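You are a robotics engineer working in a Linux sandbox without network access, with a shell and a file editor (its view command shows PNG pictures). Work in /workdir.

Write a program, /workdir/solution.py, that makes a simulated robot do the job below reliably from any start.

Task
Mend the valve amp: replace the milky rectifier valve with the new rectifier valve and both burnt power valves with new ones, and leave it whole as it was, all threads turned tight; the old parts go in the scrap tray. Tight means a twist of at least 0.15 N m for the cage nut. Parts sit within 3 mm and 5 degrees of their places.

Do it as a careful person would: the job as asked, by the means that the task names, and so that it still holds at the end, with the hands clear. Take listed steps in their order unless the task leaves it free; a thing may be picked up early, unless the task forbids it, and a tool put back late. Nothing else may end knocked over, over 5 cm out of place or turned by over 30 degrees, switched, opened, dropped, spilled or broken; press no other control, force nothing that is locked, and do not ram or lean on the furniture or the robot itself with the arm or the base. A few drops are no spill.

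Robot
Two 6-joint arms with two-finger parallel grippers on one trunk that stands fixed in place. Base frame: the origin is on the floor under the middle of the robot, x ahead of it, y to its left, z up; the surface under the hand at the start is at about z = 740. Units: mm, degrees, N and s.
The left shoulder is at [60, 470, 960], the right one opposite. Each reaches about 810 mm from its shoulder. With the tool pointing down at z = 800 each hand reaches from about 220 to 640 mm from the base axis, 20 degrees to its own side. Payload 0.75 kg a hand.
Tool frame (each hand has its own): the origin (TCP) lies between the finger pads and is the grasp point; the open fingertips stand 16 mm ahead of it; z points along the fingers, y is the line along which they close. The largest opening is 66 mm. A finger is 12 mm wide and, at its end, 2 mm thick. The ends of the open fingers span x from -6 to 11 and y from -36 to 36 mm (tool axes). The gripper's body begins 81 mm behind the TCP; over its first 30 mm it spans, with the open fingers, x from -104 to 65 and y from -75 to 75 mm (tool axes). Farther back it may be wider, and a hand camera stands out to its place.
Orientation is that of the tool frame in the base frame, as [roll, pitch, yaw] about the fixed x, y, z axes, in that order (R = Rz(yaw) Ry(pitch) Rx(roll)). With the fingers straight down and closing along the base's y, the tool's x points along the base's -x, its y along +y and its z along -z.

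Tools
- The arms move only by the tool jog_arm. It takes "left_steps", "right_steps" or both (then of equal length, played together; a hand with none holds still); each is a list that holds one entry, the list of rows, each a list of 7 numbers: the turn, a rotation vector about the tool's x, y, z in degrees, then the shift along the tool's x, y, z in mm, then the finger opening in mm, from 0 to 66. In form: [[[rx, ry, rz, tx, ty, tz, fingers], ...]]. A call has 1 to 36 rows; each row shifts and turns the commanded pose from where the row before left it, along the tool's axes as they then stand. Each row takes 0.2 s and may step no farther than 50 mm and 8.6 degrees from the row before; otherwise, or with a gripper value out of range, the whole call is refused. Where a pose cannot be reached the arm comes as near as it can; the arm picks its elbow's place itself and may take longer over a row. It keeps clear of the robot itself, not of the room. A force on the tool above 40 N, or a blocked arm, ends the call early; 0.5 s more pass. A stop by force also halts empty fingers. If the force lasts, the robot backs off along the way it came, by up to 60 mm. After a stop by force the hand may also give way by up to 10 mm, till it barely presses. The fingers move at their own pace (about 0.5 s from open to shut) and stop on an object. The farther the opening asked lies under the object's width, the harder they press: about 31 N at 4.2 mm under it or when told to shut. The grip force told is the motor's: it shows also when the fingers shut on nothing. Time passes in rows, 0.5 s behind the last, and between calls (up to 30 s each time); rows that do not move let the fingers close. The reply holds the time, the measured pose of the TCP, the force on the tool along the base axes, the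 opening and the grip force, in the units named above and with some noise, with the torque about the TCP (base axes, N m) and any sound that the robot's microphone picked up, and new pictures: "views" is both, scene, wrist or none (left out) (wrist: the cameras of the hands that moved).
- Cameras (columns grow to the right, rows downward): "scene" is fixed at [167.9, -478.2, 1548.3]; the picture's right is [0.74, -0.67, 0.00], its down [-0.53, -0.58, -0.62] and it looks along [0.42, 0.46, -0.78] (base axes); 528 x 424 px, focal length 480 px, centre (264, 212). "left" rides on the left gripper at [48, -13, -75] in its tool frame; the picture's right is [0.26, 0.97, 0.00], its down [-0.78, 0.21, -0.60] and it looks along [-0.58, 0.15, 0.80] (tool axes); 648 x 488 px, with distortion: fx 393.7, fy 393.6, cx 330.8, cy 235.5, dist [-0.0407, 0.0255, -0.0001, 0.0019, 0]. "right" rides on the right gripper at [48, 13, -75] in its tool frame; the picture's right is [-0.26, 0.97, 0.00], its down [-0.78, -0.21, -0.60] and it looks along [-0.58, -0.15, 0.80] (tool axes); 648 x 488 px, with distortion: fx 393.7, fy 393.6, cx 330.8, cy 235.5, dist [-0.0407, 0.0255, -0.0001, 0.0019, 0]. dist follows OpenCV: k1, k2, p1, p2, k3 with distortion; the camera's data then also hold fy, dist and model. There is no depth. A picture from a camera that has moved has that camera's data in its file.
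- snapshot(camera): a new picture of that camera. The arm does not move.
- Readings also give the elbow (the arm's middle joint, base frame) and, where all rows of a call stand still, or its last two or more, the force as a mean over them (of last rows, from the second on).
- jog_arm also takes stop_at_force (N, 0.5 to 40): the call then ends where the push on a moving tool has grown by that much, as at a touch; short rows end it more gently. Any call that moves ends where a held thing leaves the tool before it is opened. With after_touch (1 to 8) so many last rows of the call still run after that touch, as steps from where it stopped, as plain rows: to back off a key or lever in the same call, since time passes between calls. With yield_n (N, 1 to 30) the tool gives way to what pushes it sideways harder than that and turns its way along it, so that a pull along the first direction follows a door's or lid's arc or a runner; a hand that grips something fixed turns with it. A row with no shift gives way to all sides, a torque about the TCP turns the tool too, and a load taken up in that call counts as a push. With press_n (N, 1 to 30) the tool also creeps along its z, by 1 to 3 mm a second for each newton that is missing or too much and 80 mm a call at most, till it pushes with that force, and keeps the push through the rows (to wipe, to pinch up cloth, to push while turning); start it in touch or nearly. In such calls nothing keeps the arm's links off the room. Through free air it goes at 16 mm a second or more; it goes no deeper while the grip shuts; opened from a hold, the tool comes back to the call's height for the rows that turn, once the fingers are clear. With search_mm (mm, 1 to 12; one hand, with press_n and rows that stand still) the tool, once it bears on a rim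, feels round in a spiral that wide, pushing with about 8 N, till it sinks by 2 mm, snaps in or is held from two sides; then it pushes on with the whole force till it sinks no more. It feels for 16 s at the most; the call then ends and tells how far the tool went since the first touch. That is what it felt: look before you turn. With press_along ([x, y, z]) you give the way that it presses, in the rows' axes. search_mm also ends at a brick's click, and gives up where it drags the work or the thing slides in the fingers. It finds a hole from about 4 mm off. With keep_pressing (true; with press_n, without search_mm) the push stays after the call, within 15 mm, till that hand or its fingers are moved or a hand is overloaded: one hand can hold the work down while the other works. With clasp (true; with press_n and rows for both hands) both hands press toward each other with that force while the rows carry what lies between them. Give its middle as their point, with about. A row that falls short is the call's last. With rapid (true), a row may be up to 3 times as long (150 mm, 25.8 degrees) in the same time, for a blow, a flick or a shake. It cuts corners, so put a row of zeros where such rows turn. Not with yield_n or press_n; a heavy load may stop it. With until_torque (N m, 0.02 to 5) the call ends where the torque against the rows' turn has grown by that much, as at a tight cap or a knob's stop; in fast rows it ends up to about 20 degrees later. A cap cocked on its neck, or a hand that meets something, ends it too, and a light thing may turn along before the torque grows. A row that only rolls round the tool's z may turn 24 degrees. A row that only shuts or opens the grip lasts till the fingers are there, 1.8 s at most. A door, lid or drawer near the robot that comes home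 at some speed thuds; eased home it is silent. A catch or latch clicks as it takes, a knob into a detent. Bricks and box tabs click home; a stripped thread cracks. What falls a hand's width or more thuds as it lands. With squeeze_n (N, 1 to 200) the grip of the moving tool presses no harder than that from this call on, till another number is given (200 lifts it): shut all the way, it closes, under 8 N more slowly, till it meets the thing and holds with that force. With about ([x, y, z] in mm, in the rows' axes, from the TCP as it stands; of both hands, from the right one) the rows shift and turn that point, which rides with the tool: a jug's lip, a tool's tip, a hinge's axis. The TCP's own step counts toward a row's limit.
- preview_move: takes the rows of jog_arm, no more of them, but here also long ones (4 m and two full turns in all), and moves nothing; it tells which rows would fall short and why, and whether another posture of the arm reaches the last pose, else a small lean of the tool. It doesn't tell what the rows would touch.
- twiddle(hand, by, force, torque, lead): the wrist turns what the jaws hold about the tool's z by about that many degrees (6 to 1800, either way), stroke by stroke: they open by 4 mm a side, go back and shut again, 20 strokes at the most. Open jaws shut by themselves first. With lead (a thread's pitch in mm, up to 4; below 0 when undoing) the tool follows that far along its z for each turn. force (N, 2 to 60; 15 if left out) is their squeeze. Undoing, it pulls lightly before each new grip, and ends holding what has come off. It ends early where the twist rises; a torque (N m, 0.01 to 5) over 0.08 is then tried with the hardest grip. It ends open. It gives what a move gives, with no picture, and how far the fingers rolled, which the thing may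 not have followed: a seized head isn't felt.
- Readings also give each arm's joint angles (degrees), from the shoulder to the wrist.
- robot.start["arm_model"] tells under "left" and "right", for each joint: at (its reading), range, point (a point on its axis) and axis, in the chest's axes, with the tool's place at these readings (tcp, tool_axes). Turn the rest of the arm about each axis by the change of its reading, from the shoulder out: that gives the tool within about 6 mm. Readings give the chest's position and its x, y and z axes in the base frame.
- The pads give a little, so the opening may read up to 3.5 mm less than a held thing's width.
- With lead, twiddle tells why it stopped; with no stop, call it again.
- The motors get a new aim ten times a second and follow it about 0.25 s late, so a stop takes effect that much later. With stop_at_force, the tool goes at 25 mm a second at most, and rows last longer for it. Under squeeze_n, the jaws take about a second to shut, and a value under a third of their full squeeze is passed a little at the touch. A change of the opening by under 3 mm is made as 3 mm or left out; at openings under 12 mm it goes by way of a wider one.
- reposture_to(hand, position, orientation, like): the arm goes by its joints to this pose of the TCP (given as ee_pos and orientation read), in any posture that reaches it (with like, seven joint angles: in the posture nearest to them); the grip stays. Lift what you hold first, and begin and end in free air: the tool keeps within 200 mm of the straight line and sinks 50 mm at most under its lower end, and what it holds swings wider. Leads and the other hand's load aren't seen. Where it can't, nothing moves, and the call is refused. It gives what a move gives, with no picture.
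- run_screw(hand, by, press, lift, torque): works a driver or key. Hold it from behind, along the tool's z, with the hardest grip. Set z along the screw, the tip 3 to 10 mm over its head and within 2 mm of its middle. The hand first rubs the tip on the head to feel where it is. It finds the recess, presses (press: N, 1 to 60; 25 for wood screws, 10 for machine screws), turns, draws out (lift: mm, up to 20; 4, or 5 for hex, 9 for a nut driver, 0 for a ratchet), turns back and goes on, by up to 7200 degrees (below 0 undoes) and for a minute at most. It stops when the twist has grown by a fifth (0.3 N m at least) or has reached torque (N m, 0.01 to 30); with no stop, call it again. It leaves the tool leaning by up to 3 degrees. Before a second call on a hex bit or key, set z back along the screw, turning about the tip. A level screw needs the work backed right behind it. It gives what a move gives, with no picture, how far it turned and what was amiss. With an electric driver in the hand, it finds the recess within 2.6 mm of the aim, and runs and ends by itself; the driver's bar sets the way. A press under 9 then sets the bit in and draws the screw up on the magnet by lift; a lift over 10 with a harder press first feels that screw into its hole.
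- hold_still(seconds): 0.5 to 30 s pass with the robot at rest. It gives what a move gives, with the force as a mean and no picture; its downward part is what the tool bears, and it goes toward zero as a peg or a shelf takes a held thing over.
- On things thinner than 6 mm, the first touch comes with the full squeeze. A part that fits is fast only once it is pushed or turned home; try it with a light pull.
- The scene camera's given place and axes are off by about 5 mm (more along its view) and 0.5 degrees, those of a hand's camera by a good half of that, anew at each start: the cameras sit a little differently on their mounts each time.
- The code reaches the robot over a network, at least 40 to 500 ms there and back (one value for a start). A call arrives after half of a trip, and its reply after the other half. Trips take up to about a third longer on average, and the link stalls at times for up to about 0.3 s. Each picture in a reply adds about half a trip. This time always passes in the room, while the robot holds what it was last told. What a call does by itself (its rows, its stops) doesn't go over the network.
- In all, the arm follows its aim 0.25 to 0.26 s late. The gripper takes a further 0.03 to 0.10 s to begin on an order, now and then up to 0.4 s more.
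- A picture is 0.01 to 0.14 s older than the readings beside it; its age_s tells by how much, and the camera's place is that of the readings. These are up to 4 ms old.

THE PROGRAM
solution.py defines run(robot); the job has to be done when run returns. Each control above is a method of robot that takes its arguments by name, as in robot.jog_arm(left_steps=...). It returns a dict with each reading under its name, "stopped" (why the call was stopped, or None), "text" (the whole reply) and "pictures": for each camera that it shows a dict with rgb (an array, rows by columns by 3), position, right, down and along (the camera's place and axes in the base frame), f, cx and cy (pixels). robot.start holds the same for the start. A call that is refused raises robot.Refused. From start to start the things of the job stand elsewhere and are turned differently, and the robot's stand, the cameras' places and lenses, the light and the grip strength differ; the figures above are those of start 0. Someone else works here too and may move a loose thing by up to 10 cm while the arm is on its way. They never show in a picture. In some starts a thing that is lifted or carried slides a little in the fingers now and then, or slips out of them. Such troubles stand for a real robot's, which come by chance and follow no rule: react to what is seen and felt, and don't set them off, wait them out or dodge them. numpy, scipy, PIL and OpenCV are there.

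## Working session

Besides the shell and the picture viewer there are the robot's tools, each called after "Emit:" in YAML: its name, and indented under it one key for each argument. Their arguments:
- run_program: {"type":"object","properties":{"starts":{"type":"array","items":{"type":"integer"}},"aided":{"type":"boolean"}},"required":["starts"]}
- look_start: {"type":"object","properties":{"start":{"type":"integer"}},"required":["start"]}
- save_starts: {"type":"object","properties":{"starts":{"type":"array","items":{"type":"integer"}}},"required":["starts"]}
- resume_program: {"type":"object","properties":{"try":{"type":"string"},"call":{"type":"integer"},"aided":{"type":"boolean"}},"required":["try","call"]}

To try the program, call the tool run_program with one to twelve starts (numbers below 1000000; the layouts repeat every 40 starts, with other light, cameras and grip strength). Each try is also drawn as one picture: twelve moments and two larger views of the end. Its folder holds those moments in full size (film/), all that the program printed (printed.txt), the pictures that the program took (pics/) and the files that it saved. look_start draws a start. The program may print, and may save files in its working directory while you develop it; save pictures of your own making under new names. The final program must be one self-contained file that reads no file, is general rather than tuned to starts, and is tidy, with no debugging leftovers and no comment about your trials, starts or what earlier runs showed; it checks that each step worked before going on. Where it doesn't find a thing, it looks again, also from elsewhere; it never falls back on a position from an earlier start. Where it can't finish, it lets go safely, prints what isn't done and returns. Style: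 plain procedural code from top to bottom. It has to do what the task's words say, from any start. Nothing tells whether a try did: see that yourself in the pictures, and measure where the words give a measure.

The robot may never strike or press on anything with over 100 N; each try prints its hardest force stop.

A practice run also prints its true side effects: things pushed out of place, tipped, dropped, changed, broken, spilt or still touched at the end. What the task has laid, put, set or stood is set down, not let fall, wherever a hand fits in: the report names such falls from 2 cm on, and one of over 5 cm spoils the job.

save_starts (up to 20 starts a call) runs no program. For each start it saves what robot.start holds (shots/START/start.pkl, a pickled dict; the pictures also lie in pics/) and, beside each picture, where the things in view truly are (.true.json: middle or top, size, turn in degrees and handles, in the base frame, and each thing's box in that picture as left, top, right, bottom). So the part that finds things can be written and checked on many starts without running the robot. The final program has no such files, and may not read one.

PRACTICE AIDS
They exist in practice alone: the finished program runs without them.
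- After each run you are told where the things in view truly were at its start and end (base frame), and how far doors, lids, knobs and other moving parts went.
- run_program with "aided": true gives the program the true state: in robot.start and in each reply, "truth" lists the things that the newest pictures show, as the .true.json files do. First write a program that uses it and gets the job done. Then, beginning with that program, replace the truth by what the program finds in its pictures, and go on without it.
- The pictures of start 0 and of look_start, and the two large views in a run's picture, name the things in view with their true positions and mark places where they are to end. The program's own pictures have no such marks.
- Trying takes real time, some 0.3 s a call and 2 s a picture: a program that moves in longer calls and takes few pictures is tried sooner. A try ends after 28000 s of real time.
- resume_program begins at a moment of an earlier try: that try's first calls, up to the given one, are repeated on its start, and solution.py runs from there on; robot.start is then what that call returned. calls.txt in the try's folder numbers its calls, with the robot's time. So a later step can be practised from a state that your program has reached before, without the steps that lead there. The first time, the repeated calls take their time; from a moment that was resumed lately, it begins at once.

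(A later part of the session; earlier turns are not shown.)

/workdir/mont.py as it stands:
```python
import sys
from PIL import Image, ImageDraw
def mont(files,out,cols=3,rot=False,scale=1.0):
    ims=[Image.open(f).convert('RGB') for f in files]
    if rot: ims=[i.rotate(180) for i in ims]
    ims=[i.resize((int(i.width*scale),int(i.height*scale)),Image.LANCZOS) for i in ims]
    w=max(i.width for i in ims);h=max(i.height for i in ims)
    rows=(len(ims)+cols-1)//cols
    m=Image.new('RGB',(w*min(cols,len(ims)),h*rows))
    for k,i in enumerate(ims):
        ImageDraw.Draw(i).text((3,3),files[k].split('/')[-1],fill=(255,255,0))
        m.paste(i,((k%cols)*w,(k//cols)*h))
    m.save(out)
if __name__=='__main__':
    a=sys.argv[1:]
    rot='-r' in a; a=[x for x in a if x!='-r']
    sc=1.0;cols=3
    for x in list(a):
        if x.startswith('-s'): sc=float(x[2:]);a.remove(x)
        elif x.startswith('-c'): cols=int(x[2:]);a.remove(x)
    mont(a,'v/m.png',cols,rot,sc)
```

Emit:
run_program:
  starts: [120,121,122,123,124,125,126,127,128,129]
  aided: false

```text
start 120: the program ran to its end; ended at 1136 s after 465 calls; force stops 0; side effects: none; picture: runs/047_start120/film.png
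truly, at the start (base frame, mm): valve cage middle [501.0, -50.0, 854.0], turned -90.0 degrees; new rectifier valve middle [547.0, -287.0, 789.0], turned -77.0 degrees; new power valve middle [484.0, -302.0, 785.0], turned -77.0 degrees; new power valve middle [422.0, -316.0, 785.0], turned -77.0 degrees; cage nut middle [501.0, -174.0, 806.0], turned -90.0 degrees; milky rectifier valve middle [501.0, 7.0, 841.0], turned -90.0 degrees; burnt power valve middle [501.0, -50.0, 837.0], turned -90.0 degrees; burnt power valve middle [501.0, -107.0, 837.0], turned -90.0 degrees; scrap tray top [537.0, 230.0, 744.0], turned -90.0 degrees; valve holder middle [484.0, -302.0, 748.0], turned -77.0 degrees; valve amplifier middle [540.0, -50.0, 800.0], turned -90.0 degrees; tailpiece spacer middle [472.0, -385.0, 746.0], turned -90.0 degrees; scrap tray middle [537.0, 230.0, 755.0], turned -90.0 degrees; thumb nut middle [527.0, -385.0, 748.0], turned -90.0 degrees; thumbwheel middle [472.0, -440.0, 746.0], turned -90.0 degrees
truly, at the end (base frame, mm): valve cage middle [501.0, -49.0, 854.0], turned -91.0 degrees; new rectifier valve middle [501.0, 7.0, 841.0], turned -91.0 degrees; new power valve middle [500.0, -50.0, 837.0], turned -91.0 degrees; new power valve middle [500.0, -107.0, 837.0], turned -91.0 degrees; cage nut middle [499.0, -174.0, 806.0], turned 82.0 degrees; milky rectifier valve middle [541.0, 267.0, 761.0], turned 87.0 degrees; burnt power valve middle [540.0, 230.0, 759.0], turned 82.0 degrees; burnt power valve middle [541.0, 188.0, 759.0], turned 87.0 degrees; scrap tray top [537.0, 228.0, 744.0], turned -90.0 degrees; valve holder middle [496.0, -298.0, 748.0], turned -77.0 degrees; tailpiece spacer middle [472.0, -385.0, 746.0], turned -90.0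 degrees; thumbwheel middle [472.0, -440.0, 746.0], turned -90.0 degrees; power plug middle [310.0, 515.0, 746.0], turned 80.0 degrees; thumb nut middle [527.0, -385.0, 748.0], turned -90.0 degrees; scrap tray middle [537.0, 228.0, 755.0], turned -90.0 degrees; thumbwheel middle [472.0, -495.0, 746.0], turned -90.0 degrees
The amp is mended.

start 121: the program ran to its end; ended at 1121 s after 458 calls; force stops 0; side effects: none; picture: runs/047_start121/film.png
truly, at the start (base frame, mm): valve cage middle [501.0, -50.0, 854.0], turned -90.0 degrees; new rectifier valve middle [526.0, -300.0, 789.0], turned -92.0 degrees; new power valve middle [462.0, -297.0, 785.0], turned -92.0 degrees; new power valve middle [398.0, -295.0, 785.0], turned -92.0 degrees; cage nut middle [501.0, -174.0, 806.0], turned -90.0 degrees; milky rectifier valve middle [501.0, 7.0, 841.0], turned -90.0 degrees; burnt power valve middle [501.0, -50.0, 837.0], turned -90.0 degrees; burnt power valve middle [501.0, -107.0, 837.0], turned -90.0 degrees; scrap tray top [537.0, 230.0, 744.0], turned -90.0 degrees; valve holder middle [462.0, -297.0, 748.0], turned -92.0 degrees; valve amplifier middle [540.0, -50.0, 800.0], turned -90.0 degrees; scrap tray middle [537.0, 230.0, 755.0], turned -90.0 degrees; thumb nut middle [527.0, -385.0, 748.0], turned -90.0 degrees
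truly, at the end (base frame, mm): valve cage middle [501.0, -49.0, 854.0], turned -90.0 degrees; new rectifier valve middle [501.0, 7.0, 841.0], turned -91.0 degrees; new power valve middle [500.0, -50.0, 837.0], turned -91.0 degrees; new power valve middle [500.0, -107.0, 837.0], turned -91.0 degrees; cage nut middle [500.0, -174.0, 806.0], turned -7.0 degrees; milky rectifier valve middle [542.0, 266.0, 761.0], turned 84.0 degrees; burnt power valve middle [543.0, 230.0, 759.0], turned 74.0 degrees; burnt power valve middle [543.0, 189.0, 759.0], turned 88.0 degrees; scrap tray top [536.0, 228.0, 744.0], turned -89.0 degrees; valve holder middle [474.0, -294.0, 748.0], turned -91.0 degrees; tailpiece spacer middle [472.0, -385.0, 746.0], turned -90.0 degrees; power plug middle [310.0, 515.0, 746.0], turned 80.0 degrees; thumbwheel middle [472.0, -440.0, 746.0], turned -90.0 degrees; scrap tray middle [536.0, 228.0, 755.0], turned -89.0 degrees; thumb nut middle [527.0, -385.0, 748.0], turned -90.0 degrees; power lead middle [409.0, 535.0, 743.0]
The amp is mended.

start 122: the program ran to its end; ended at 1135 s after 460 calls; force stops 0; side effects: none; picture: runs/047_start122/film.png
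truly, at the start (base frame, mm): valve cage middle [501.0, -50.0, 854.0], turned -90.0 degrees; new rectifier valve middle [530.0, -298.0, 789.0], turned -85.0 degrees; new power valve middle [466.0, -304.0, 785.0], turned -85.0 degrees; new power valve middle [403.0, -309.0, 785.0], turned -85.0 degrees; cage nut middle [501.0, -174.0, 806.0], turned -90.0 degrees; milky rectifier valve middle [501.0, 7.0, 841.0], turned -90.0 degrees; burnt power valve middle [501.0, -50.0, 837.0], turned -90.0 degrees; burnt power valve middle [501.0, -107.0, 837.0], turned -90.0 degrees; scrap tray top [537.0, 230.0, 744.0], turned -90.0 degrees; valve amplifier middle [540.0, -50.0, 800.0], turned -90.0 degrees; scrap tray middle [537.0, 230.0, 755.0], turned -90.0 degrees; valve holder middle [466.0, -304.0, 748.0], turned -85.0 degrees
truly, at the end (base frame, mm): valve cage middle [501.0, -50.0, 854.0], turned -91.0 degrees; new rectifier valve middle [501.0, 7.0, 841.0], turned -90.0 degrees; new power valve middle [501.0, -50.0, 837.0], turned -91.0 degrees; new power valve middle [501.0, -107.0, 837.0], turned -91.0 degrees; cage nut middle [500.0, -174.0, 806.0], turned 109.0 degrees; milky rectifier valve middle [543.0, 268.0, 761.0], turned 83.0 degrees; burnt power valve middle [541.0, 229.0, 759.0], turned 78.0 degrees; burnt power valve middle [542.0, 189.0, 759.0], turned 88.0 degrees; scrap tray top [537.0, 227.0, 744.0], turned -89.0 degrees; valve holder middle [479.0, -301.0, 748.0], turned -85.0 degrees; tailpiece spacer middle [472.0, -385.0, 746.0], turned -90.0 degrees; power plug middle [310.0, 515.0, 746.0], turned 80.0 degrees; thumbwheel middle [472.0, -440.0, 746.0], turned -90.0 degrees; scrap tray middle [537.0, 227.0, 755.0], turned -89.0 degrees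; thumb nut middle [527.0, -385.0, 748.0], turned -90.0 degrees; power lead middle [409.0, 535.0, 743.0]
The amp is mended.

start 123: the program ran to its end; ended at 1114 s after 449 calls; force stops 0; side effects: none; picture: runs/047_start123/film.png
truly, at the start (base frame, mm): valve cage middle [501.0, -50.0, 854.0], turned -90.0 degrees; new rectifier valve middle [508.0, -266.0, 789.0], turned -79.0 degrees; new power valve middle [445.0, -279.0, 785.0], turned -79.0 degrees; new power valve middle [382.0, -291.0, 785.0], turned -79.0 degrees; cage nut middle [501.0, -174.0, 806.0], turned -90.0 degrees; milky rectifier valve middle [501.0, 7.0, 841.0], turned -90.0 degrees; burnt power valve middle [501.0, -50.0, 837.0], turned -90.0 degrees; burnt power valve middle [501.0, -107.0, 837.0], turned -90.0 degrees; scrap tray top [537.0, 230.0, 744.0], turned -90.0 degrees; valve holder middle [445.0, -279.0, 748.0], turned -79.0 degrees; valve amplifier middle [540.0, -50.0, 800.0], turned -90.0 degrees; scrap tray middle [537.0, 230.0, 755.0], turned -90.0 degrees; thumb nut middle [527.0, -385.0, 748.0], turned -90.0 degrees
truly, at the end (base frame, mm): valve cage middle [501.0, -49.0, 854.0], turned -90.0 degrees; new rectifier valve middle [501.0, 8.0, 841.0], turned -91.0 degrees; new power valve middle [501.0, -49.0, 837.0], turned -91.0 degrees; new power valve middle [500.0, -106.0, 837.0], turned -91.0 degrees; cage nut middle [500.0, -173.0, 806.0], turned -125.0 degrees; milky rectifier valve middle [544.0, 269.0, 761.0], turned 80.0 degrees; burnt power valve middle [544.0, 230.0, 759.0], turned 81.0 degrees; burnt power valve middle [542.0, 188.0, 759.0], turned 88.0 degrees; scrap tray top [536.0, 227.0, 744.0], turned -89.0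 degrees; valve holder middle [453.0, -276.0, 748.0], turned -79.0 degrees; tailpiece spacer middle [472.0, -385.0, 746.0], turned -90.0 degrees; power plug middle [310.0, 515.0, 746.0], turned 80.0 degrees; thumbwheel middle [472.0, -440.0, 746.0], turned -90.0 degrees; scrap tray middle [536.0, 227.0, 755.0], turned -89.0 degrees; thumb nut middle [527.0, -385.0, 748.0], turned -90.0 degrees; thumbwheel middle [472.0, -495.0, 746.0], turned -90.0 degrees
The amp is mended.

start 124: the program ran to its end; ended at 1109 s after 451 calls; force stops 0; side effects: none; picture: runs/047_start124/film.png
truly, at the start (base frame, mm): valve cage middle [501.0, -50.0, 854.0], turned -90.0 degrees; new rectifier valve middle [502.0, -303.0, 789.0], turned -88.0 degrees; new power valve middle [438.0, -305.0, 785.0], turned -88.0 degrees; new power valve middle [374.0, -308.0, 785.0], turned -88.0 degrees; cage nut middle [501.0, -174.0, 806.0], turned -90.0 degrees; milky rectifier valve middle [501.0, 7.0, 841.0], turned -90.0 degrees; burnt power valve middle [501.0, -50.0, 837.0], turned -90.0 degrees; burnt power valve middle [501.0, -107.0, 837.0], turned -90.0 degrees; scrap tray top [537.0, 230.0, 744.0], turned -90.0 degrees; valve holder middle [438.0, -305.0, 748.0], turned -88.0 degrees; valve amplifier middle [540.0, -50.0, 800.0], turned -90.0 degrees; tailpiece spacer middle [472.0, -385.0, 746.0], turned -90.0 degrees; scrap tray middle [537.0, 230.0, 755.0], turned -90.0 degrees
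truly, at the end (base frame, mm): valve cage middle [502.0, -50.0, 854.0], turned -90.0 degrees; new rectifier valve middle [501.0, 7.0, 841.0], turned -91.0 degrees; new power valve middle [501.0, -50.0, 837.0], turned -90.0 degrees; new power valve middle [501.0, -107.0, 837.0], turned -90.0 degrees; cage nut middle [501.0, -174.0, 806.0], turned 106.0 degrees; milky rectifier valve middle [545.0, 267.0, 761.0], turned 78.0 degrees; burnt power valve middle [540.0, 225.0, 759.0], turned 75.0 degrees; burnt power valve middle [542.0, 185.0, 759.0], turned 87.0 degrees; scrap tray top [536.0, 224.0, 744.0], turned -89.0 degrees; valve holder middle [447.0, -301.0, 748.0], turned -88.0 degrees; tailpiece spacer middle [472.0, -385.0, 746.0], turned -90.0 degrees; thumbwheel middle [472.0, -440.0, 746.0], turned -90.0 degrees; thumb nut middle [527.0, -385.0, 748.0], turned -90.0 degrees; thumbwheel middle [472.0, -495.0, 746.0], turned -90.0 degrees; thumb nut middle [527.0, -440.0, 748.0], turned -90.0 degrees; scrap tray middle [536.0, 224.0, 755.0], turned -89.0 degrees
The amp is mended.

start 125: the program ran to its end; ended at 1647 s after 577 calls; force stops 0; side effects: none; picture: runs/047_start125/film.png
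truly, at the start (base frame, mm): valve cage middle [501.0, -50.0, 854.0], turned -90.0 degrees; new rectifier valve middle [579.0, -283.0, 789.0], turned -82.0 degrees; new power valve middle [516.0, -292.0, 785.0], turned -82.0 degrees; new power valve middle [452.0, -301.0, 785.0], turned -82.0 degrees; cage nut middle [501.0, -174.0, 806.0], turned -90.0 degrees; milky rectifier valve middle [501.0, 7.0, 841.0], turned -90.0 degrees; burnt power valve middle [501.0, -50.0, 837.0], turned -90.0 degrees; burnt power valve middle [501.0, -107.0, 837.0], turned -90.0 degrees; scrap tray top [537.0, 230.0, 744.0], turned -90.0 degrees; valve amplifier middle [540.0, -50.0, 800.0], turned -90.0 degrees
truly, at the end (base frame, mm): valve cage middle [501.0, -50.0, 854.0], turned -90.0 degrees; new rectifier valve middle [501.0, 7.0, 841.0], turned -90.0 degrees; new power valve middle [500.0, -50.0, 837.0], turned -91.0 degrees; new power valve middle [500.0, -107.0, 837.0], turned -92.0 degrees; cage nut middle [499.0, -174.0, 806.0], turned 152.0 degrees; milky rectifier valve middle [539.0, 267.0, 761.0], turned 87.0 degrees; burnt power valve middle [540.0, 228.0, 759.0], turned 78.0 degrees; burnt power valve middle [542.0, 189.0, 759.0], turned 87.0 degrees; scrap tray top [536.0, 227.0, 744.0], turned -89.0 degrees; tailpiece spacer middle [472.0, -385.0, 746.0], turned -90.0 degrees; thumbwheel middle [472.0, -440.0, 746.0], turned -90.0 degrees; valve holder middle [530.0, -289.0, 748.0], turned -82.0 degrees; power plug middle [310.0, 515.0, 746.0], turned 80.0 degrees; thumb nut middle [527.0, -385.0, 748.0], turned -90.0 degrees; scrap tray middle [536.0, 227.0, 755.0], turned -89.0 degrees; thumb nut middle [527.0, -440.0, 748.0], turned -90.0 degrees
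Trouble: the nut doesn't come off.
The amp is mended.

start 126: the program ran to its end; ended at 1091 s after 442 calls; force stops 0; side effects: none; picture: runs/047_start126/film.png
truly, at the start (base frame, mm): valve cage middle [501.0, -50.0, 854.0], turned -90.0 degrees; new rectifier valve middle [522.0, -277.0, 789.0], turned -85.0 degrees; new power valve middle [458.0, -283.0, 785.0], turned -85.0 degrees; new power valve middle [395.0, -288.0, 785.0], turned -85.0 degrees; cage nut middle [501.0, -174.0, 806.0], turned -90.0 degrees; milky rectifier valve middle [501.0, 7.0, 841.0], turned -90.0 degrees; burnt power valve middle [501.0, -50.0, 837.0], turned -90.0 degrees; burnt power valve middle [501.0, -107.0, 837.0], turned -90.0 degrees; scrap tray top [537.0, 230.0, 744.0], turned -90.0 degrees; valve holder middle [458.0, -283.0, 748.0], turned -85.0 degrees; tailpiece spacer middle [472.0, -385.0, 746.0], turned -90.0 degrees; valve amplifier middle [540.0, -50.0, 800.0], turned -90.0 degrees; thumb nut middle [527.0, -385.0, 748.0], turned -90.0 degrees; thumbwheel middle [472.0, -440.0, 746.0], turned -90.0 degrees; tone knob middle [582.0, -385.0, 750.0], turned -90.0 degrees; thumb nut middle [527.0, -440.0, 748.0], turned -90.0 degrees
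truly, at the end (base frame, mm): valve cage middle [502.0, -50.0, 854.0], turned -90.0 degrees; new rectifier valve middle [502.0, 8.0, 841.0], turned -90.0 degrees; new power valve middle [502.0, -49.0, 837.0], turned -90.0 degrees; new power valve middle [502.0, -106.0, 837.0], turned -91.0 degrees; cage nut middle [502.0, -173.0, 806.0], turned 107.0 degrees; milky rectifier valve middle [545.0, 265.0, 761.0], turned 81.0 degrees; burnt power valve middle [543.0, 225.0, 759.0], turned 77.0 degrees; burnt power valve middle [545.0, 185.0, 759.0], turned 88.0 degrees; scrap tray top [537.0, 224.0, 744.0], turned -89.0 degrees; valve holder middle [473.0, -279.0, 748.0], turned -84.0 degrees; tailpiece spacer middle [472.0, -385.0, 746.0], turned -90.0 degrees; thumbwheel middle [472.0, -440.0, 746.0], turned -90.0 degrees; power plug middle [310.0, 515.0, 746.0], turned 80.0 degrees; thumb nut middle [527.0, -385.0, 748.0], turned -90.0 degrees; scrap tray middle [537.0, 224.0, 755.0], turned -89.0 degrees; thumbwheel middle [472.0, -495.0, 746.0], turned -90.0 degrees
The amp is mended.

start 127: the program ran to its end; ended at 1133 s after 440 calls; force stops 0; side effects: none; picture: runs/047_start127/film.png
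truly, at the start (base frame, mm): valve cage middle [501.0, -50.0, 854.0], turned -90.0 degrees; new rectifier valve middle [538.0, -300.0, 789.0], turned -92.0 degrees; new power valve middle [474.0, -297.0, 785.0], turned -92.0 degrees; new power valve middle [410.0, -295.0, 785.0], turned -92.0 degrees; cage nut middle [501.0, -174.0, 806.0], turned -90.0 degrees; milky rectifier valve middle [501.0, 7.0, 841.0], turned -90.0 degrees; burnt power valve middle [501.0, -50.0, 837.0], turned -90.0 degrees; burnt power valve middle [501.0, -107.0, 837.0], turned -90.0 degrees; scrap tray top [537.0, 230.0, 744.0], turned -90.0 degrees; valve amplifier middle [540.0, -50.0, 800.0], turned -90.0 degrees; scrap tray middle [537.0, 230.0, 755.0], turned -90.0 degrees; valve holder middle [474.0, -297.0, 748.0], turned -92.0 degrees
truly, at the end (base frame, mm): valve cage middle [502.0, -50.0, 854.0], turned -90.0 degrees; new rectifier valve middle [501.0, 7.0, 841.0], turned -90.0 degrees; new power valve middle [501.0, -50.0, 837.0], turned -90.0 degrees; new power valve middle [501.0, -107.0, 837.0], turned -90.0 degrees; cage nut middle [501.0, -174.0, 806.0], turned 155.0 degrees; milky rectifier valve middle [543.0, 265.0, 761.0], turned 85.0 degrees; burnt power valve middle [541.0, 230.0, 759.0], turned 76.0 degrees; burnt power valve middle [542.0, 187.0, 759.0], turned 87.0 degrees; scrap tray top [536.0, 226.0, 744.0], turned -89.0 degrees; valve holder middle [483.0, -294.0, 748.0], turned -92.0 degrees; tailpiece spacer middle [472.0, -385.0, 746.0], turned -90.0 degrees; thumbwheel middle [472.0, -440.0, 746.0], turned -90.0 degrees; scrap tray middle [536.0, 226.0, 755.0], turned -89.0 degrees; thumb nut middle [527.0, -385.0, 748.0], turned -90.0 degrees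; thumb nut middle [527.0, -440.0, 748.0], turned -90.0 degrees; thumbwheel middle [472.0, -495.0, 746.0], turned -90.0 degrees
The amp is mended.

start 128: the program ran to its end; ended at 1175 s after 467 calls; force stops 0; side effects: none; picture: runs/047_start128/film.png
truly, at the start (base frame, mm): valve cage middle [501.0, -50.0, 854.0], turned -90.0 degrees; new rectifier valve middle [590.0, -254.0, 789.0], turned -90.0 degrees; new power valve middle [526.0, -254.0, 785.0], turned -90.0 degrees; new power valve middle [462.0, -254.0, 785.0], turned -90.0 degrees; cage nut middle [501.0, -174.0, 806.0], turned -90.0 degrees; milky rectifier valve middle [501.0, 7.0, 841.0], turned -90.0 degrees; burnt power valve middle [501.0, -50.0, 837.0], turned -90.0 degrees; burnt power valve middle [501.0, -107.0, 837.0], turned -90.0 degrees; scrap tray top [537.0, 230.0, 744.0], turned -90.0 degrees; valve amplifier middle [540.0, -50.0, 800.0], turned -90.0 degrees; valve holder middle [526.0, -254.0, 748.0], turned -90.0 degrees; tailpiece spacer middle [472.0, -385.0, 746.0], turned -90.0 degrees; scrap tray middle [537.0, 230.0, 755.0], turned -90.0 degrees
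truly, at the end (base frame, mm): valve cage middle [501.0, -49.0, 854.0], turned -90.0 degrees; new rectifier valve middle [501.0, 7.0, 841.0], turned -92.0 degrees; new power valve middle [500.0, -50.0, 837.0], turned -91.0 degrees; new power valve middle [500.0, -107.0, 837.0], turned -91.0 degrees; cage nut middle [500.0, -174.0, 806.0], turned 95.0 degrees; milky rectifier valve middle [541.0, 270.0, 761.0], turned 87.0 degrees; burnt power valve middle [540.0, 232.0, 759.0], turned 82.0 degrees; burnt power valve middle [542.0, 191.0, 759.0], turned 87.0 degrees; scrap tray top [537.0, 229.0, 744.0], turned -90.0 degrees; tailpiece spacer middle [472.0, -385.0, 746.0], turned -90.0 degrees; thumbwheel middle [472.0, -440.0, 746.0], turned -90.0 degrees; thumb nut middle [527.0, -385.0, 748.0], turned -90.0 degrees; valve holder middle [537.0, -251.0, 748.0], turned -89.0 degrees; scrap tray middle [537.0, 229.0, 755.0], turned -90.0 degrees; thumbwheel middle [472.0, -495.0, 746.0], turned -90.0 degrees; thumb nut middle [527.0, -440.0, 748.0], turned -90.0 degrees
Trouble: the old valve isn't where it was.
The amp is mended.

start 129: the program ran to its end; ended at 1234 s after 445 calls; force stops 0; side effects: none; picture: runs/047_start129/film.png
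truly, at the start (base frame, mm): valve cage middle [501.0, -50.0, 854.0], turned -90.0 degrees; new rectifier valve middle [513.0, -296.0, 789.0], turned -100.0 degrees; new power valve middle [450.0, -285.0, 785.0], turned -100.0 degrees; new power valve middle [387.0, -274.0, 785.0], turned -100.0 degrees; cage nut middle [501.0, -174.0, 806.0], turned -90.0 degrees; milky rectifier valve middle [501.0, 7.0, 841.0], turned -90.0 degrees; burnt power valve middle [501.0, -50.0, 837.0], turned -90.0 degrees; burnt power valve middle [501.0, -107.0, 837.0], turned -90.0 degrees; scrap tray top [537.0, 230.0, 744.0], turned -90.0 degrees; valve amplifier middle [540.0, -50.0, 800.0], turned -90.0 degrees; valve holder middle [450.0, -285.0, 748.0], turned -100.0 degrees; scrap tray middle [537.0, 230.0, 755.0], turned -90.0 degrees
truly, at the end (base frame, mm): valve cage middle [502.0, -49.0, 854.0], turned -90.0 degrees; new rectifier valve middle [501.0, 7.0, 841.0], turned -90.0 degrees; new power valve middle [501.0, -50.0, 837.0], turned -90.0 degrees; new power valve middle [501.0, -107.0, 837.0], turned -90.0 degrees; cage nut middle [501.0, -174.0, 806.0], turned 158.0 degrees; milky rectifier valve middle [540.0, 266.0, 761.0], turned 86.0 degrees; burnt power valve middle [538.0, 228.0, 759.0], turned 78.0 degrees; burnt power valve middle [542.0, 186.0, 759.0], turned 88.0 degrees; scrap tray top [536.0, 226.0, 744.0], turned -89.0 degrees; valve holder middle [458.0, -282.0, 748.0], turned -100.0 degrees; tailpiece spacer middle [472.0, -385.0, 746.0], turned -90.0 degrees; thumbwheel middle [472.0, -440.0, 746.0], turned -90.0 degrees; thumb nut middle [527.0, -385.0, 748.0], turned -90.0 degrees; scrap tray middle [536.0, 226.0, 755.0], turned -89.0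 degrees; thumb nut middle [527.0, -440.0, 748.0], turned -90.0 degrees; thumbwheel middle [472.0, -495.0, 746.0], turned -90.0 degrees
The amp is mended.
```

```bash
cd /workdir; ls runs/047_start125 runs/047_start125/pics | head -40; head -c 1500 runs/047_start125/calls.txt; echo; sed -n 1,200p runs/047_start125/calls.txt | cut -c1-170 | sed -n 40,110p
```

```text
runs/047_start125:
calls.txt
film
film.png
pics
printed.txt
solution.py

runs/047_start125/pics:
000_left.json
000_left.png
000_right.json
000_right.png
000_scene.json
000_scene.png
004_left.json
004_left.png
006_left.json
006_left.png
008_left.json
008_left.png
009_left.json
009_left.png
014_right.json
014_right.png
016_right.json
016_right.png
019_right.json
019_right.png
020_right.json
020_right.png
024_left.json
024_left.png
027_left.json
027_left.png
028_left.json
028_left.png
032_right.json
032_right.png
035_right.json
1 3.5 s jog_arm
2 5.5 s jog_arm
3 5.7 s snapshot
4 7.6 s jog_arm
5 7.9 s snapshot
6 9.8 s jog_arm
7 10.1 s snapshot
8 11.2 s snapshot
9 23.5 s jog_arm
10 25.5 s jog_arm
11 25.8 s snapshot
12 27.6 s jog_arm
13 27.9 s snapshot
14 29.8 s jog_arm
15 30.1 s snapshot
16 31.3 s snapshot
17 45.2 s jog_arm
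18 49.0 s jog_arm
19 49.3 s snapshot
20 55.3 s jog_arm
21 55.6 s snapshot
22 59.4 s snapshot
23 64.2 s jog_arm
24 67.1 s jog_arm
25 67.4 s snapshot
26 79.6 s jog_arm
27 79.8 s snapshot
28 91.4 s snapshot
29 96.1 s jog_arm
30 96.3 s snapshot
31 99.3 s jog_arm
32 99.6 s snapshot
33 102.0 s jog_arm
34 104.5 s jog_arm
35 106.5 s jog_arm
36 109.1 s jog_arm
37 116.0 s jog_arm
38 118.4 s jog_arm
39 125.8 s jog_arm
40 128.2 s jog_arm
41 135.8 s jog_arm
42 137.4 s jog_arm
43 139.0 s jog_arm
44 141.0 s jog_arm
45 142.9 s jog_arm
46 145.5 s jog_arm
47 152.9 s jog_arm
48 155.3 s jog_arm
49 162.6 s jog_arm
50 164.9 s jog_arm
51 172.6 s jog_arm
52 174.1 s jog_arm
53 175.7 s jog_arm
54 177.6 s jog_arm
55 179.6 s jog_arm
56 182.2 s jog_arm
57 189.8 s jog_arm
58 192.1 s jog_arm
59 199.7 s jog_arm
60 202.1 s jog_arm
61 209.5 s jog_arm
62 211.1 s jog_arm
63 212.6 s jog_arm
64 214.6 s jog_arm
65 217.1 s jog_arm
66 224.5 s jog_arm
67 226.9 s jog_arm
68 234.4 s jog_arm
69 236.8 s jog_arm
70 244.2 s jog_arm
71 245.8 s jog_arm
72 247.4 s jog_arm
73 249.4 s jog_arm
74 252.1 s jog_arm
75 259.7 s jog_arm
76 262.1 s jog_arm
77 269.7 s jog_arm
78 272.0 s jog_arm
79 279.0 s jog_arm
80 280.6 s jog_arm
81 282.1 s 
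40 128.2 s jog_arm
41 135.8 s jog_arm
42 137.4 s jog_arm
43 139.0 s jog_arm
44 141.0 s jog_arm
45 142.9 s jog_arm
46 145.5 s jog_arm
47 152.9 s jog_arm
48 155.3 s jog_arm
49 162.6 s jog_arm
50 164.9 s jog_arm
51 172.6 s jog_arm
52 174.1 s jog_arm
53 175.7 s jog_arm
54 177.6 s jog_arm
55 179.6 s jog_arm
56 182.2 s jog_arm
57 189.8 s jog_arm
58 192.1 s jog_arm
59 199.7 s jog_arm
60 202.1 s jog_arm
61 209.5 s jog_arm
62 211.1 s jog_arm
63 212.6 s jog_arm
64 214.6 s jog_arm
65 217.1 s jog_arm
66 224.5 s jog_arm
67 226.9 s jog_arm
68 234.4 s jog_arm
69 236.8 s jog_arm
70 244.2 s jog_arm
71 245.8 s jog_arm
72 247.4 s jog_arm
73 249.4 s jog_arm
74 252.1 s jog_arm
75 259.7 s jog_arm
76 262.1 s jog_arm
77 269.7 s jog_arm
78 272.0 s jog_arm
79 279.0 s jog_arm
80 280.6 s jog_arm
81 282.1 s jog_arm
82 284.1 s jog_arm
83 286.6 s jog_arm
84 293.6 s jog_arm
85 296.0 s jog_arm
86 303.4 s jog_arm
87 305.7 s jog_arm
88 313.3 s jog_arm
89 314.9 s jog_arm
90 316.6 s jog_arm
91 318.8 s jog_arm
92 320.6 s jog_arm
93 322.6 s jog_arm
94 325.1 s jog_arm
95 332.5 s jog_arm
96 334.9 s jog_arm
97 342.5 s jog_arm
98 344.8 s jog_arm
99 352.6 s jog_arm
100 354.2 s jog_arm
101 355.9 s jog_arm
102 358.1 s jog_arm
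103 359.9 s jog_arm
104 361.9 s jog_arm
105 364.4 s jog_arm
106 372.0 s jog_arm
107 374.4 s jog_arm
108 381.6 s jog_arm
109 384.0 s jog_arm
110 391.6 s jog_arm
```

View /workdir/runs/047_start125/film.png

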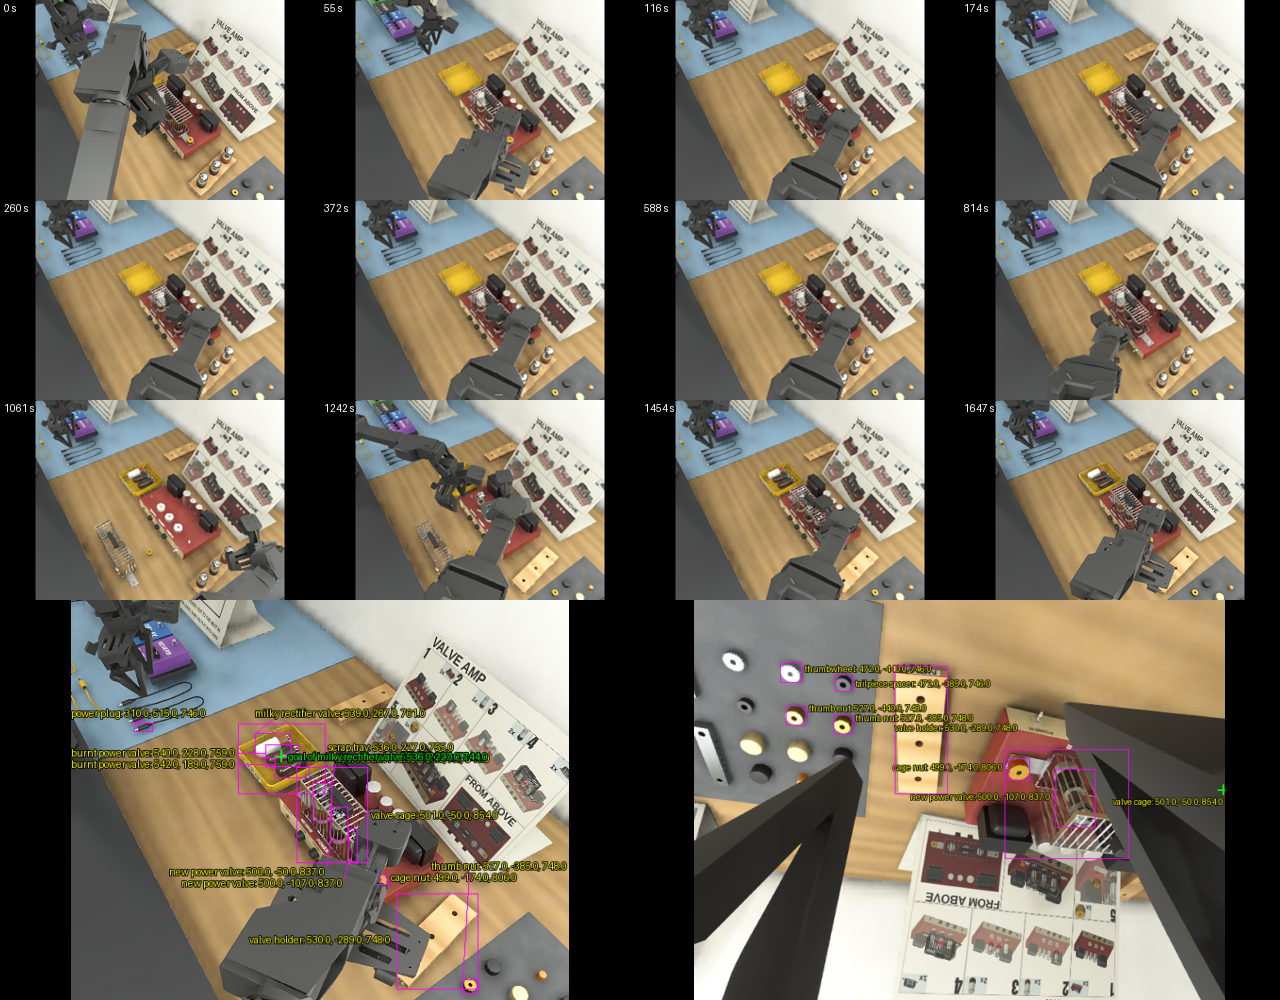

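```bash
cd /workdir && sed -n 110,240p runs/047_start125/calls.txt | awk '{printf "%s:%s%s ", $1,$2,($4=="jog_arm"?"":"("$4")")} END{print ""}'; ls runs/047_start125/pics | grep png | tr '\n' ' ' | cut -c1-900; cat dev/sol_res.py | head -60; cat dev/hook.py | head -120
```

```text
110:391.6 111:393.1 112:394.9 113:397.0 114:398.6 115:400.6 116:403.1 117:410.5 118:412.9 119:420.4 120:422.8 121:429.8 122:431.4 123:433.1 124:435.3 125:437.0 126:439.0 127:441.6 128:449.0 129:451.4 130:458.9 131:461.3 132:468.3 133:469.9 134:471.6 135:473.8 136:475.6 137:477.6 138:480.1 139:487.7 140:490.2 141:498.2 142:500.6 143:507.8 144:509.4 145:511.1 146:513.5 147:515.3 148:517.2 149:519.8 150:527.4 151:529.7 152:537.3 153:539.7 154:547.2 155:548.8 156:550.5 157:552.7 158:554.3 159:555.5(hold_still) 160:556.8(hold_still) 161:558.5 162:561.5 163:563.3 164:565.9 165:566.2(snapshot) 166:569.1 167:569.3(snapshot) 168:571.7 169:574.3 170:576.2 171:578.2 172:580.7 173:587.7 174:590.1 175:597.5 176:599.8 177:607.0 178:608.6 179:610.1 180:612.1 181:614.6 182:622.0 183:624.3 184:631.9 185:634.3 186:641.7 187:643.3 188:644.9 189:646.8 190:649.3 191:656.7 192:659.1 193:666.7 194:669.1 195:676.7 196:678.3 197:679.9 198:681.9 199:684.4 200:692.0 201:694.4 202:702.0 203:704.4 204:712.0 205:713.6 206:715.2 207:717.1 208:719.7 209:727.3 210:729.7 211:737.3 212:739.7 213:747.3 214:748.8 215:750.4 216:752.4 217:755.0 218:763.0 219:765.3 220:772.7 221:775.0 222:782.6 223:784.2 224:785.9 225:788.1 226:790.3 227:792.5 228:794.6 229:796.8 230:799.2 231:799.5(snapshot) 232:807.9 233:808.2(snapshot) 234:810.8 235:812.8 236:814.3 237:816.1 238:819.1 239:821.0 240:821.3(snapshot) 
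000_left.png 000_right.png 000_scene.png 004_left.png 006_left.png 008_left.png 009_left.png 014_right.png 016_right.png 019_right.png 020_right.png 024_left.png 027_left.png 028_left.png 032_right.png 035_right.png 036_right.png 039_right.png 042_right.png 202_right.png 204_right.png 274_right.png 276_right.png 284_right.png 286_right.png 288_right.png 303_right.png 305_right.png 313_right.png 316_left.png 318_left.png 331_left.png 340_left.png 342_left.png 344_left.png 354_left.png 362_left.png 365_left.png 367_left.png 378_left.png 386_left.png 391_right.png 393_right.png 405_right.png 406_left.png 413_right.png 414_left.png 417_right.png 418_left.png 429_right.png 430_left.png 433_right.png 435_right.png 448_right.png 449_left.png 451_right.png 452_left.png 461_right.png 462_left.png 465_right.png 467_right.png 479_right.png 480_left.png 483_right.png 484_left.png 493_right.png 494_l
import sys; sys.path.insert(0,'/workdir/dev')
import hook
import main as m
def run(robot):
    robot=hook.Robot(robot)
    cell=hook.restore('045_start117','t365'); nut=cell['nut']
    m.recover(cell)
    usual=m.way_to_grip
    def once(cell,grips):
        m.way_to_grip=lambda cell,t: m.choose_grip(cell,[t['arm']],t,m.world_pose(t),grips,(),4)
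        arm=m.pick(cell,nut); hook.say('gap',arm['gap']); m.put_down(cell,arm)
    for tag,grips in [('faces',m.nut_grips(0)[18:]),('faces askew',m.nut_grips(22)[18:]),('faces askew-',m.nut_grips(-22)[20:]),('rim askew',m.nut_grips(22)[14:16]),('rim askew tilt',m.nut_grips(-22)[2:4]),('rim askew tilt 48',m.nut_grips(22)[:2])]:
        hook.say(tag,m.attempt(robot,cell,once,grips),hook.told(nut))
    m.way_to_grip=usual
    hook.go_on(robot,cell,11,12)
"""dev harness: logs calls, saves overlays of all fits, checkpoints"""
import sys, pickle, time, os, glob, cv2, numpy as np
import main as m, viz
np.set_printoptions(precision=1,suppress=True,linewidth=220)
S=dict(calls=0,looks=0,robot=None,t=0,views=None,obs=[],base=0)
_tr=open('trace.txt','a')
def tr(*a): print(f"[{S['calls']} {S['t']:.0f}s]",*a,file=_tr,flush=True)
def say(*a): print(f"[{S['calls']}]",*a); tr(*a)
class Robot:
    def __init__(s,r): s._r=r; s.start=r.start; s.Refused=r.Refused; S['robot']=s
    def __reduce__(s): return (get_robot,())
    def __getattr__(s,n):
        f=getattr(s._r,n)
        def call(**k):
            r=f(**k); S['calls']+=1; S['t']=r.get('t',S['t']); S['reply']=r
            if r.get('truth'): S['truth']=r['truth']
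            if n!='snapshot':
                h=k.get('hand') or ('left' if 'left_steps' in k else 'right')
                rows=k.get(h+'_steps',[[]])[0]
                extra={a:b for a,b in r.items() if not a.startswith(('left_','right_','chest','left joints','right joints')) and a not in('stopped','text','t','pictures','truth')}
                tr(S.get('why') if n=='jog_arm' else n,h[0],len(rows),{a:b for a,b in k.items() if 'steps' not in a and a not in ('views','hand')} or '',np.array(r[h+'_ee_pos']),'F',np.array(r.get(h+'_mean force',r[h+'_wrist_force'])),'Tz',r[h+'_wrist_torque'][2],'gap',r[h+'_finger_gap'],r['stopped'] or '',extra or '')
            return r
        return call
def get_robot(): return S['robot']
_refine=m.refine
def refine(views,*a,**k):
    S['views']=views; return _refine(views,*a,**k)
m.refine=refine
def name_of(cell,t):
    for k,v in cell.items():
        if v is t and k!='lost': return k
        if isinstance(v,list) and k!='things':
            for i,w in enumerate(v):
                if w is t: return f'{k}{i}'
    return '?'
def save_views(tag):
    key=(S['calls'],tuple(np.round(m.world_pose(t)[:3,3],2).tobytes() for t in S['views'][0][2]))
    if key==S.get('saved'): return
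    S['saved']=key
    for i,v in enumerate(S['views']):
        cv2.imwrite(f"fit_{S['calls']:03d}_{i}.jpg",viz.draw(v,text=f"{S['calls']} {tag}"),[1,92])
_fix=m.fix
def fix(*a,**k):
    if sys._getframe(1).f_code.co_name=='find_amp': save_views('find_amp')
    if S.get('pending'): save_views(S['pending']); S['pending']=None
    return _fix(*a,**k)
m.fix=fix
_look=m.look
def look(cell,arms,loose=(),*a,**k):
    t=time.time(); before=[m.where(x) for x in arms]; lb=[x['pose'] for x,_ in loose]
    caller=sys._getframe(1).f_code.co_name
    S['pending']=caller; S['raw']=''
    ok=_look(cell,arms,loose,*a,**k)
    tr('LOOK',caller,'ok' if ok else 'FAILED',f"amp {cell['amp']['match']:.2f}/{cell['amp']['seen']}",*[f"{x['name'][0]}{m.gap_between(b,m.where(x))}" for x,b in zip(arms,before)],
       *[f"{name_of(cell,x)} {x['match']:.2f}/{x['seen']} d{m.gap_between(b,x['pose'])}" for (x,_),b in zip(loose,lb)],f'{time.time()-t:.1f}s')
    S['pending']=None
    if caller=='tighten_nut': truth('cage nut')
    if not ok: print(f"[{S['calls']}] look failed in",caller)
    S['obs'].append(dict(call=S['calls'],caller=caller,ok=ok,amp=cell['amp']['pose'],seen=cell['amp']['seen']*cell['amp']['match'],
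        arms={x['name']:dict(joints=x['joints'],pose=m.where(x),gap=x['gap'],mount=x['camera']['pose'],doubt=x['hand']['doubt'].copy()) for x in arms},
        hands={n:(m.where(cell[n]),cell[n]['gap']) for n in('left','right')},
        things={name_of(cell,x):m.world_pose(x) for x in S['views'][0][2]}))
    pickle.dump(S['obs'],open('obs.pkl','wb'))
    return ok
m.look=look
def checkpoint(cell,name):
    for a in 'left','right': cell[a].pop('picture',None)
    pickle.dump(({k:v for k,v in cell.items() if k!='stop'},S['calls']),open(f'ck_{name}.pkl','wb')); tr('checkpoint',name)
def restore(run,name):
    old,S['calls']=pickle.load(open(f'/workdir/runs/{run}/ck_{name}.pkl','rb'))
    L,R=old['left'],old['right']
    cell=dict(left=L,right=R,lost=None,things=[L['hand'],R['hand'],m.body(np.eye(4),m.stand_shape())])
    amp=old['amp']; amp['parts']=m.amp_shape(); m.list_things(cell,amp)
    for a in L,R: a['hand']['parts']=m.hand_shape(a['gap'])
    pairs=[(old[k],cell[k]) for k in('tray','holder','cage','nut')]+list(zip(old['new'],cell['new']))+[p for p in zip(old['old'],cell['old']) if 'seat' in p[0]]
    conv=lambda t: next((n for o,n in pairs if o is t),t)
    for o,n in pairs: n.update(pose=o['pose'],parent=conv(o['parent']),held=o['held'],well_held=o.get('well_held',True))
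    for a in L,R: a['load']=conv(a['load'])
    cell['lost']=conv(old.get('lost'))
    return cell
def go_on(robot,cell,first,last=99,recover=False):
    if recover:
        try: m.recover(cell)
        except m.Trouble as e: say('Trouble in first recover',e)
    for text,*step in m.STEPS[first:last]:
        if not m.attempt(robot,cell,*step): say('Not done',text); return False
    return True
def rel(cell,pose): return m.gap_between(cell['amp']['pose'],pose)
def snap(robot,cam): return robot.snapshot(camera=cam)
def truth(*words):
    for t in S.get('truth',[]):
        if any(w in t['name'] for w in words): tr('  truth',t['name'],t.get('centre',t.get('top')),t.get('yaw'),t.get('tilt'))

_play=m.play
S['plays']=[]
def play(arm,steps,*a,**k):
    S['why']=stack()
    res=_play(arm,steps,*a,**k)
    S['plays'].append(dict(call=S['calls'],name=arm['name'],aim=m.backward(arm,arm['aim']),steps=steps[-3:],joints=arm['joints'],force=arm['force'],lag=arm['lag'].copy(),warp=arm['warp'].copy(),caller=S['why']))
    pickle.dump(S['plays'],open('plays.pkl','wb'))
    return res
def stack():
    f=sys._getframe(2); n=[]
    while f and f.f_code.co_filename.endswith('main.py'): n.append(f.f_code.co_name); f=f.f_back
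    return '<'.join([x for x in n if x!='follow'][:2])
m.play=play

_cal=m.calibrate_camera
def calibrate_camera(arm):
    ok=_cal(arm); tr('CAL',arm['name'],ok,m.gap_between(arm['told_mount'],arm['camera']['pose']),[round(v[2][0]['match'],2) for v in S['views']]); return ok
m.calibrate_camera=calibrate_camera
_home=m.check_home
def check_home(cell,arms,thing,home,spread):
    _home(cell,arms,thing,home,spread); tr('HOME',name_of(cell,thing),m.gap_between(home,thing['pose']))
m.check_home=check_home
def told(t):
    P=m.world_pose(t); return f"{m.carry(P,m.middle_of(t))} {m.heading(P):.0f}/{m.lean(P):.0f}"
_hunt=m.hunt
def hunt(views,thing,*a,**k):
    t=time.time(); _hunt(views,thing,*a,**k)
```

```bash
cd /workdir && python3 mont.py -c2 runs/047_start125/pics/{039,042,202,204}_right.png && cat dev/sol_full.py && sed -n 120,200p dev/hook.py
```

```text
import sys; sys.path.insert(0,'/workdir/dev')
import hook
import main as m
def run(robot):
    m.run(hook.Robot(robot))
    t=time.time(); _hunt(views,thing,*a,**k)
    tr('HUNT',thing.get('name'),told(thing),f"{thing['match']:.2f}/{thing['seen']} {len(views)} views {time.time()-t:.0f}s")
    if 'name' in thing:
        for i,v in enumerate(views): cv2.imwrite(f"hunt_{S['calls']:03d}_{i}.jpg",viz.draw(v,text=f"{S['calls']} hunt"),[1,92])
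m.hunt=hunt
_settle=m.settle
def settle(cell,thing):
    b=told(thing); _settle(cell,thing); tr('SETTLE',name_of(cell,thing),b,'->',told(thing),'seated'*(thing['parent'] is not None))
    if thing['name'][:5] not in('scrap','valve'): truth({'nut':'cage nut','cage':'valve cage','new valve':'new','old valve':'burnt' if thing.get('kind') is m.POWER else 'milky'}[thing['name']])
m.settle=settle
_ap=m.approach
def approach(cell,arm,t,g):
    tr('APPROACH',arm['name'],name_of(cell,t),f"grip {m.heading(g):.0f}/{180-m.lean(g):.0f}",told(t)); return _ap(cell,arm,t,g)
m.approach=approach

_twirl=m.twirl
def twirl(arm,nut,*a):
    r=_twirl(arm,nut,*a); tr('TWIRL',a,r,f"z {nut['pose'][2,3]-57:.1f}"); return r
m.twirl=twirl

_attempt=m.attempt
def attempt(robot,cell,step,*a):
    ok=_attempt(robot,cell,step,*a)
    for k,s in enumerate(m.STEPS):
        if s[1] is step and tuple(s[2:])==a and ok: checkpoint(cell,f's{k}')
    return ok
m.attempt=attempt
_recover=m.recover
def recover(cell):
    S['trouble']=S.get('trouble',0)+1
    checkpoint(cell,f"t{S['calls']}")
    r=S['robot'].snapshot(camera='scene'); tr('RECOVER'); truth('valve','cage','tray')
    return _recover(cell)
m.recover=recover
m.print=say

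# ---- injected drops: S['drop']=mm of carrying after which the fingers let the load fall
_play2=m.play
def play2(arm,steps,*a,**k):
    if S.get('drop') is not None and arm['load'] is not None:
        p=m.forward(arm,m.backward(arm,arm['aim']))[:3,3]
        for i,(j,g) in enumerate(steps):
            q=m.forward(arm,j)[:3,3]; S['drop']-=np.linalg.norm(q-p); p=q
            if S['drop']<0:
                S['drop']=None; o=arm['gap']+7; n=len(steps)-1
                tr('INJECT DROP',arm['load']['name'],q)
                steps=steps[:i]+[(steps[i][0],o),(steps[min(i+1,n)][0],o)]+[(steps[min(i+1,n)][0],o)]*2+[(steps[min(i+1,n)][0],0)]*4
                break
    return _play2(arm,steps,*a,**k)
def stack():
    f=sys._getframe(3); n=[]
    while f and f.f_code.co_filename.endswith('main.py'): n.append(f.f_code.co_name); f=f.f_back
    return '<'.join([x for x in n if x!='follow'][:2])
m.play=play2
```

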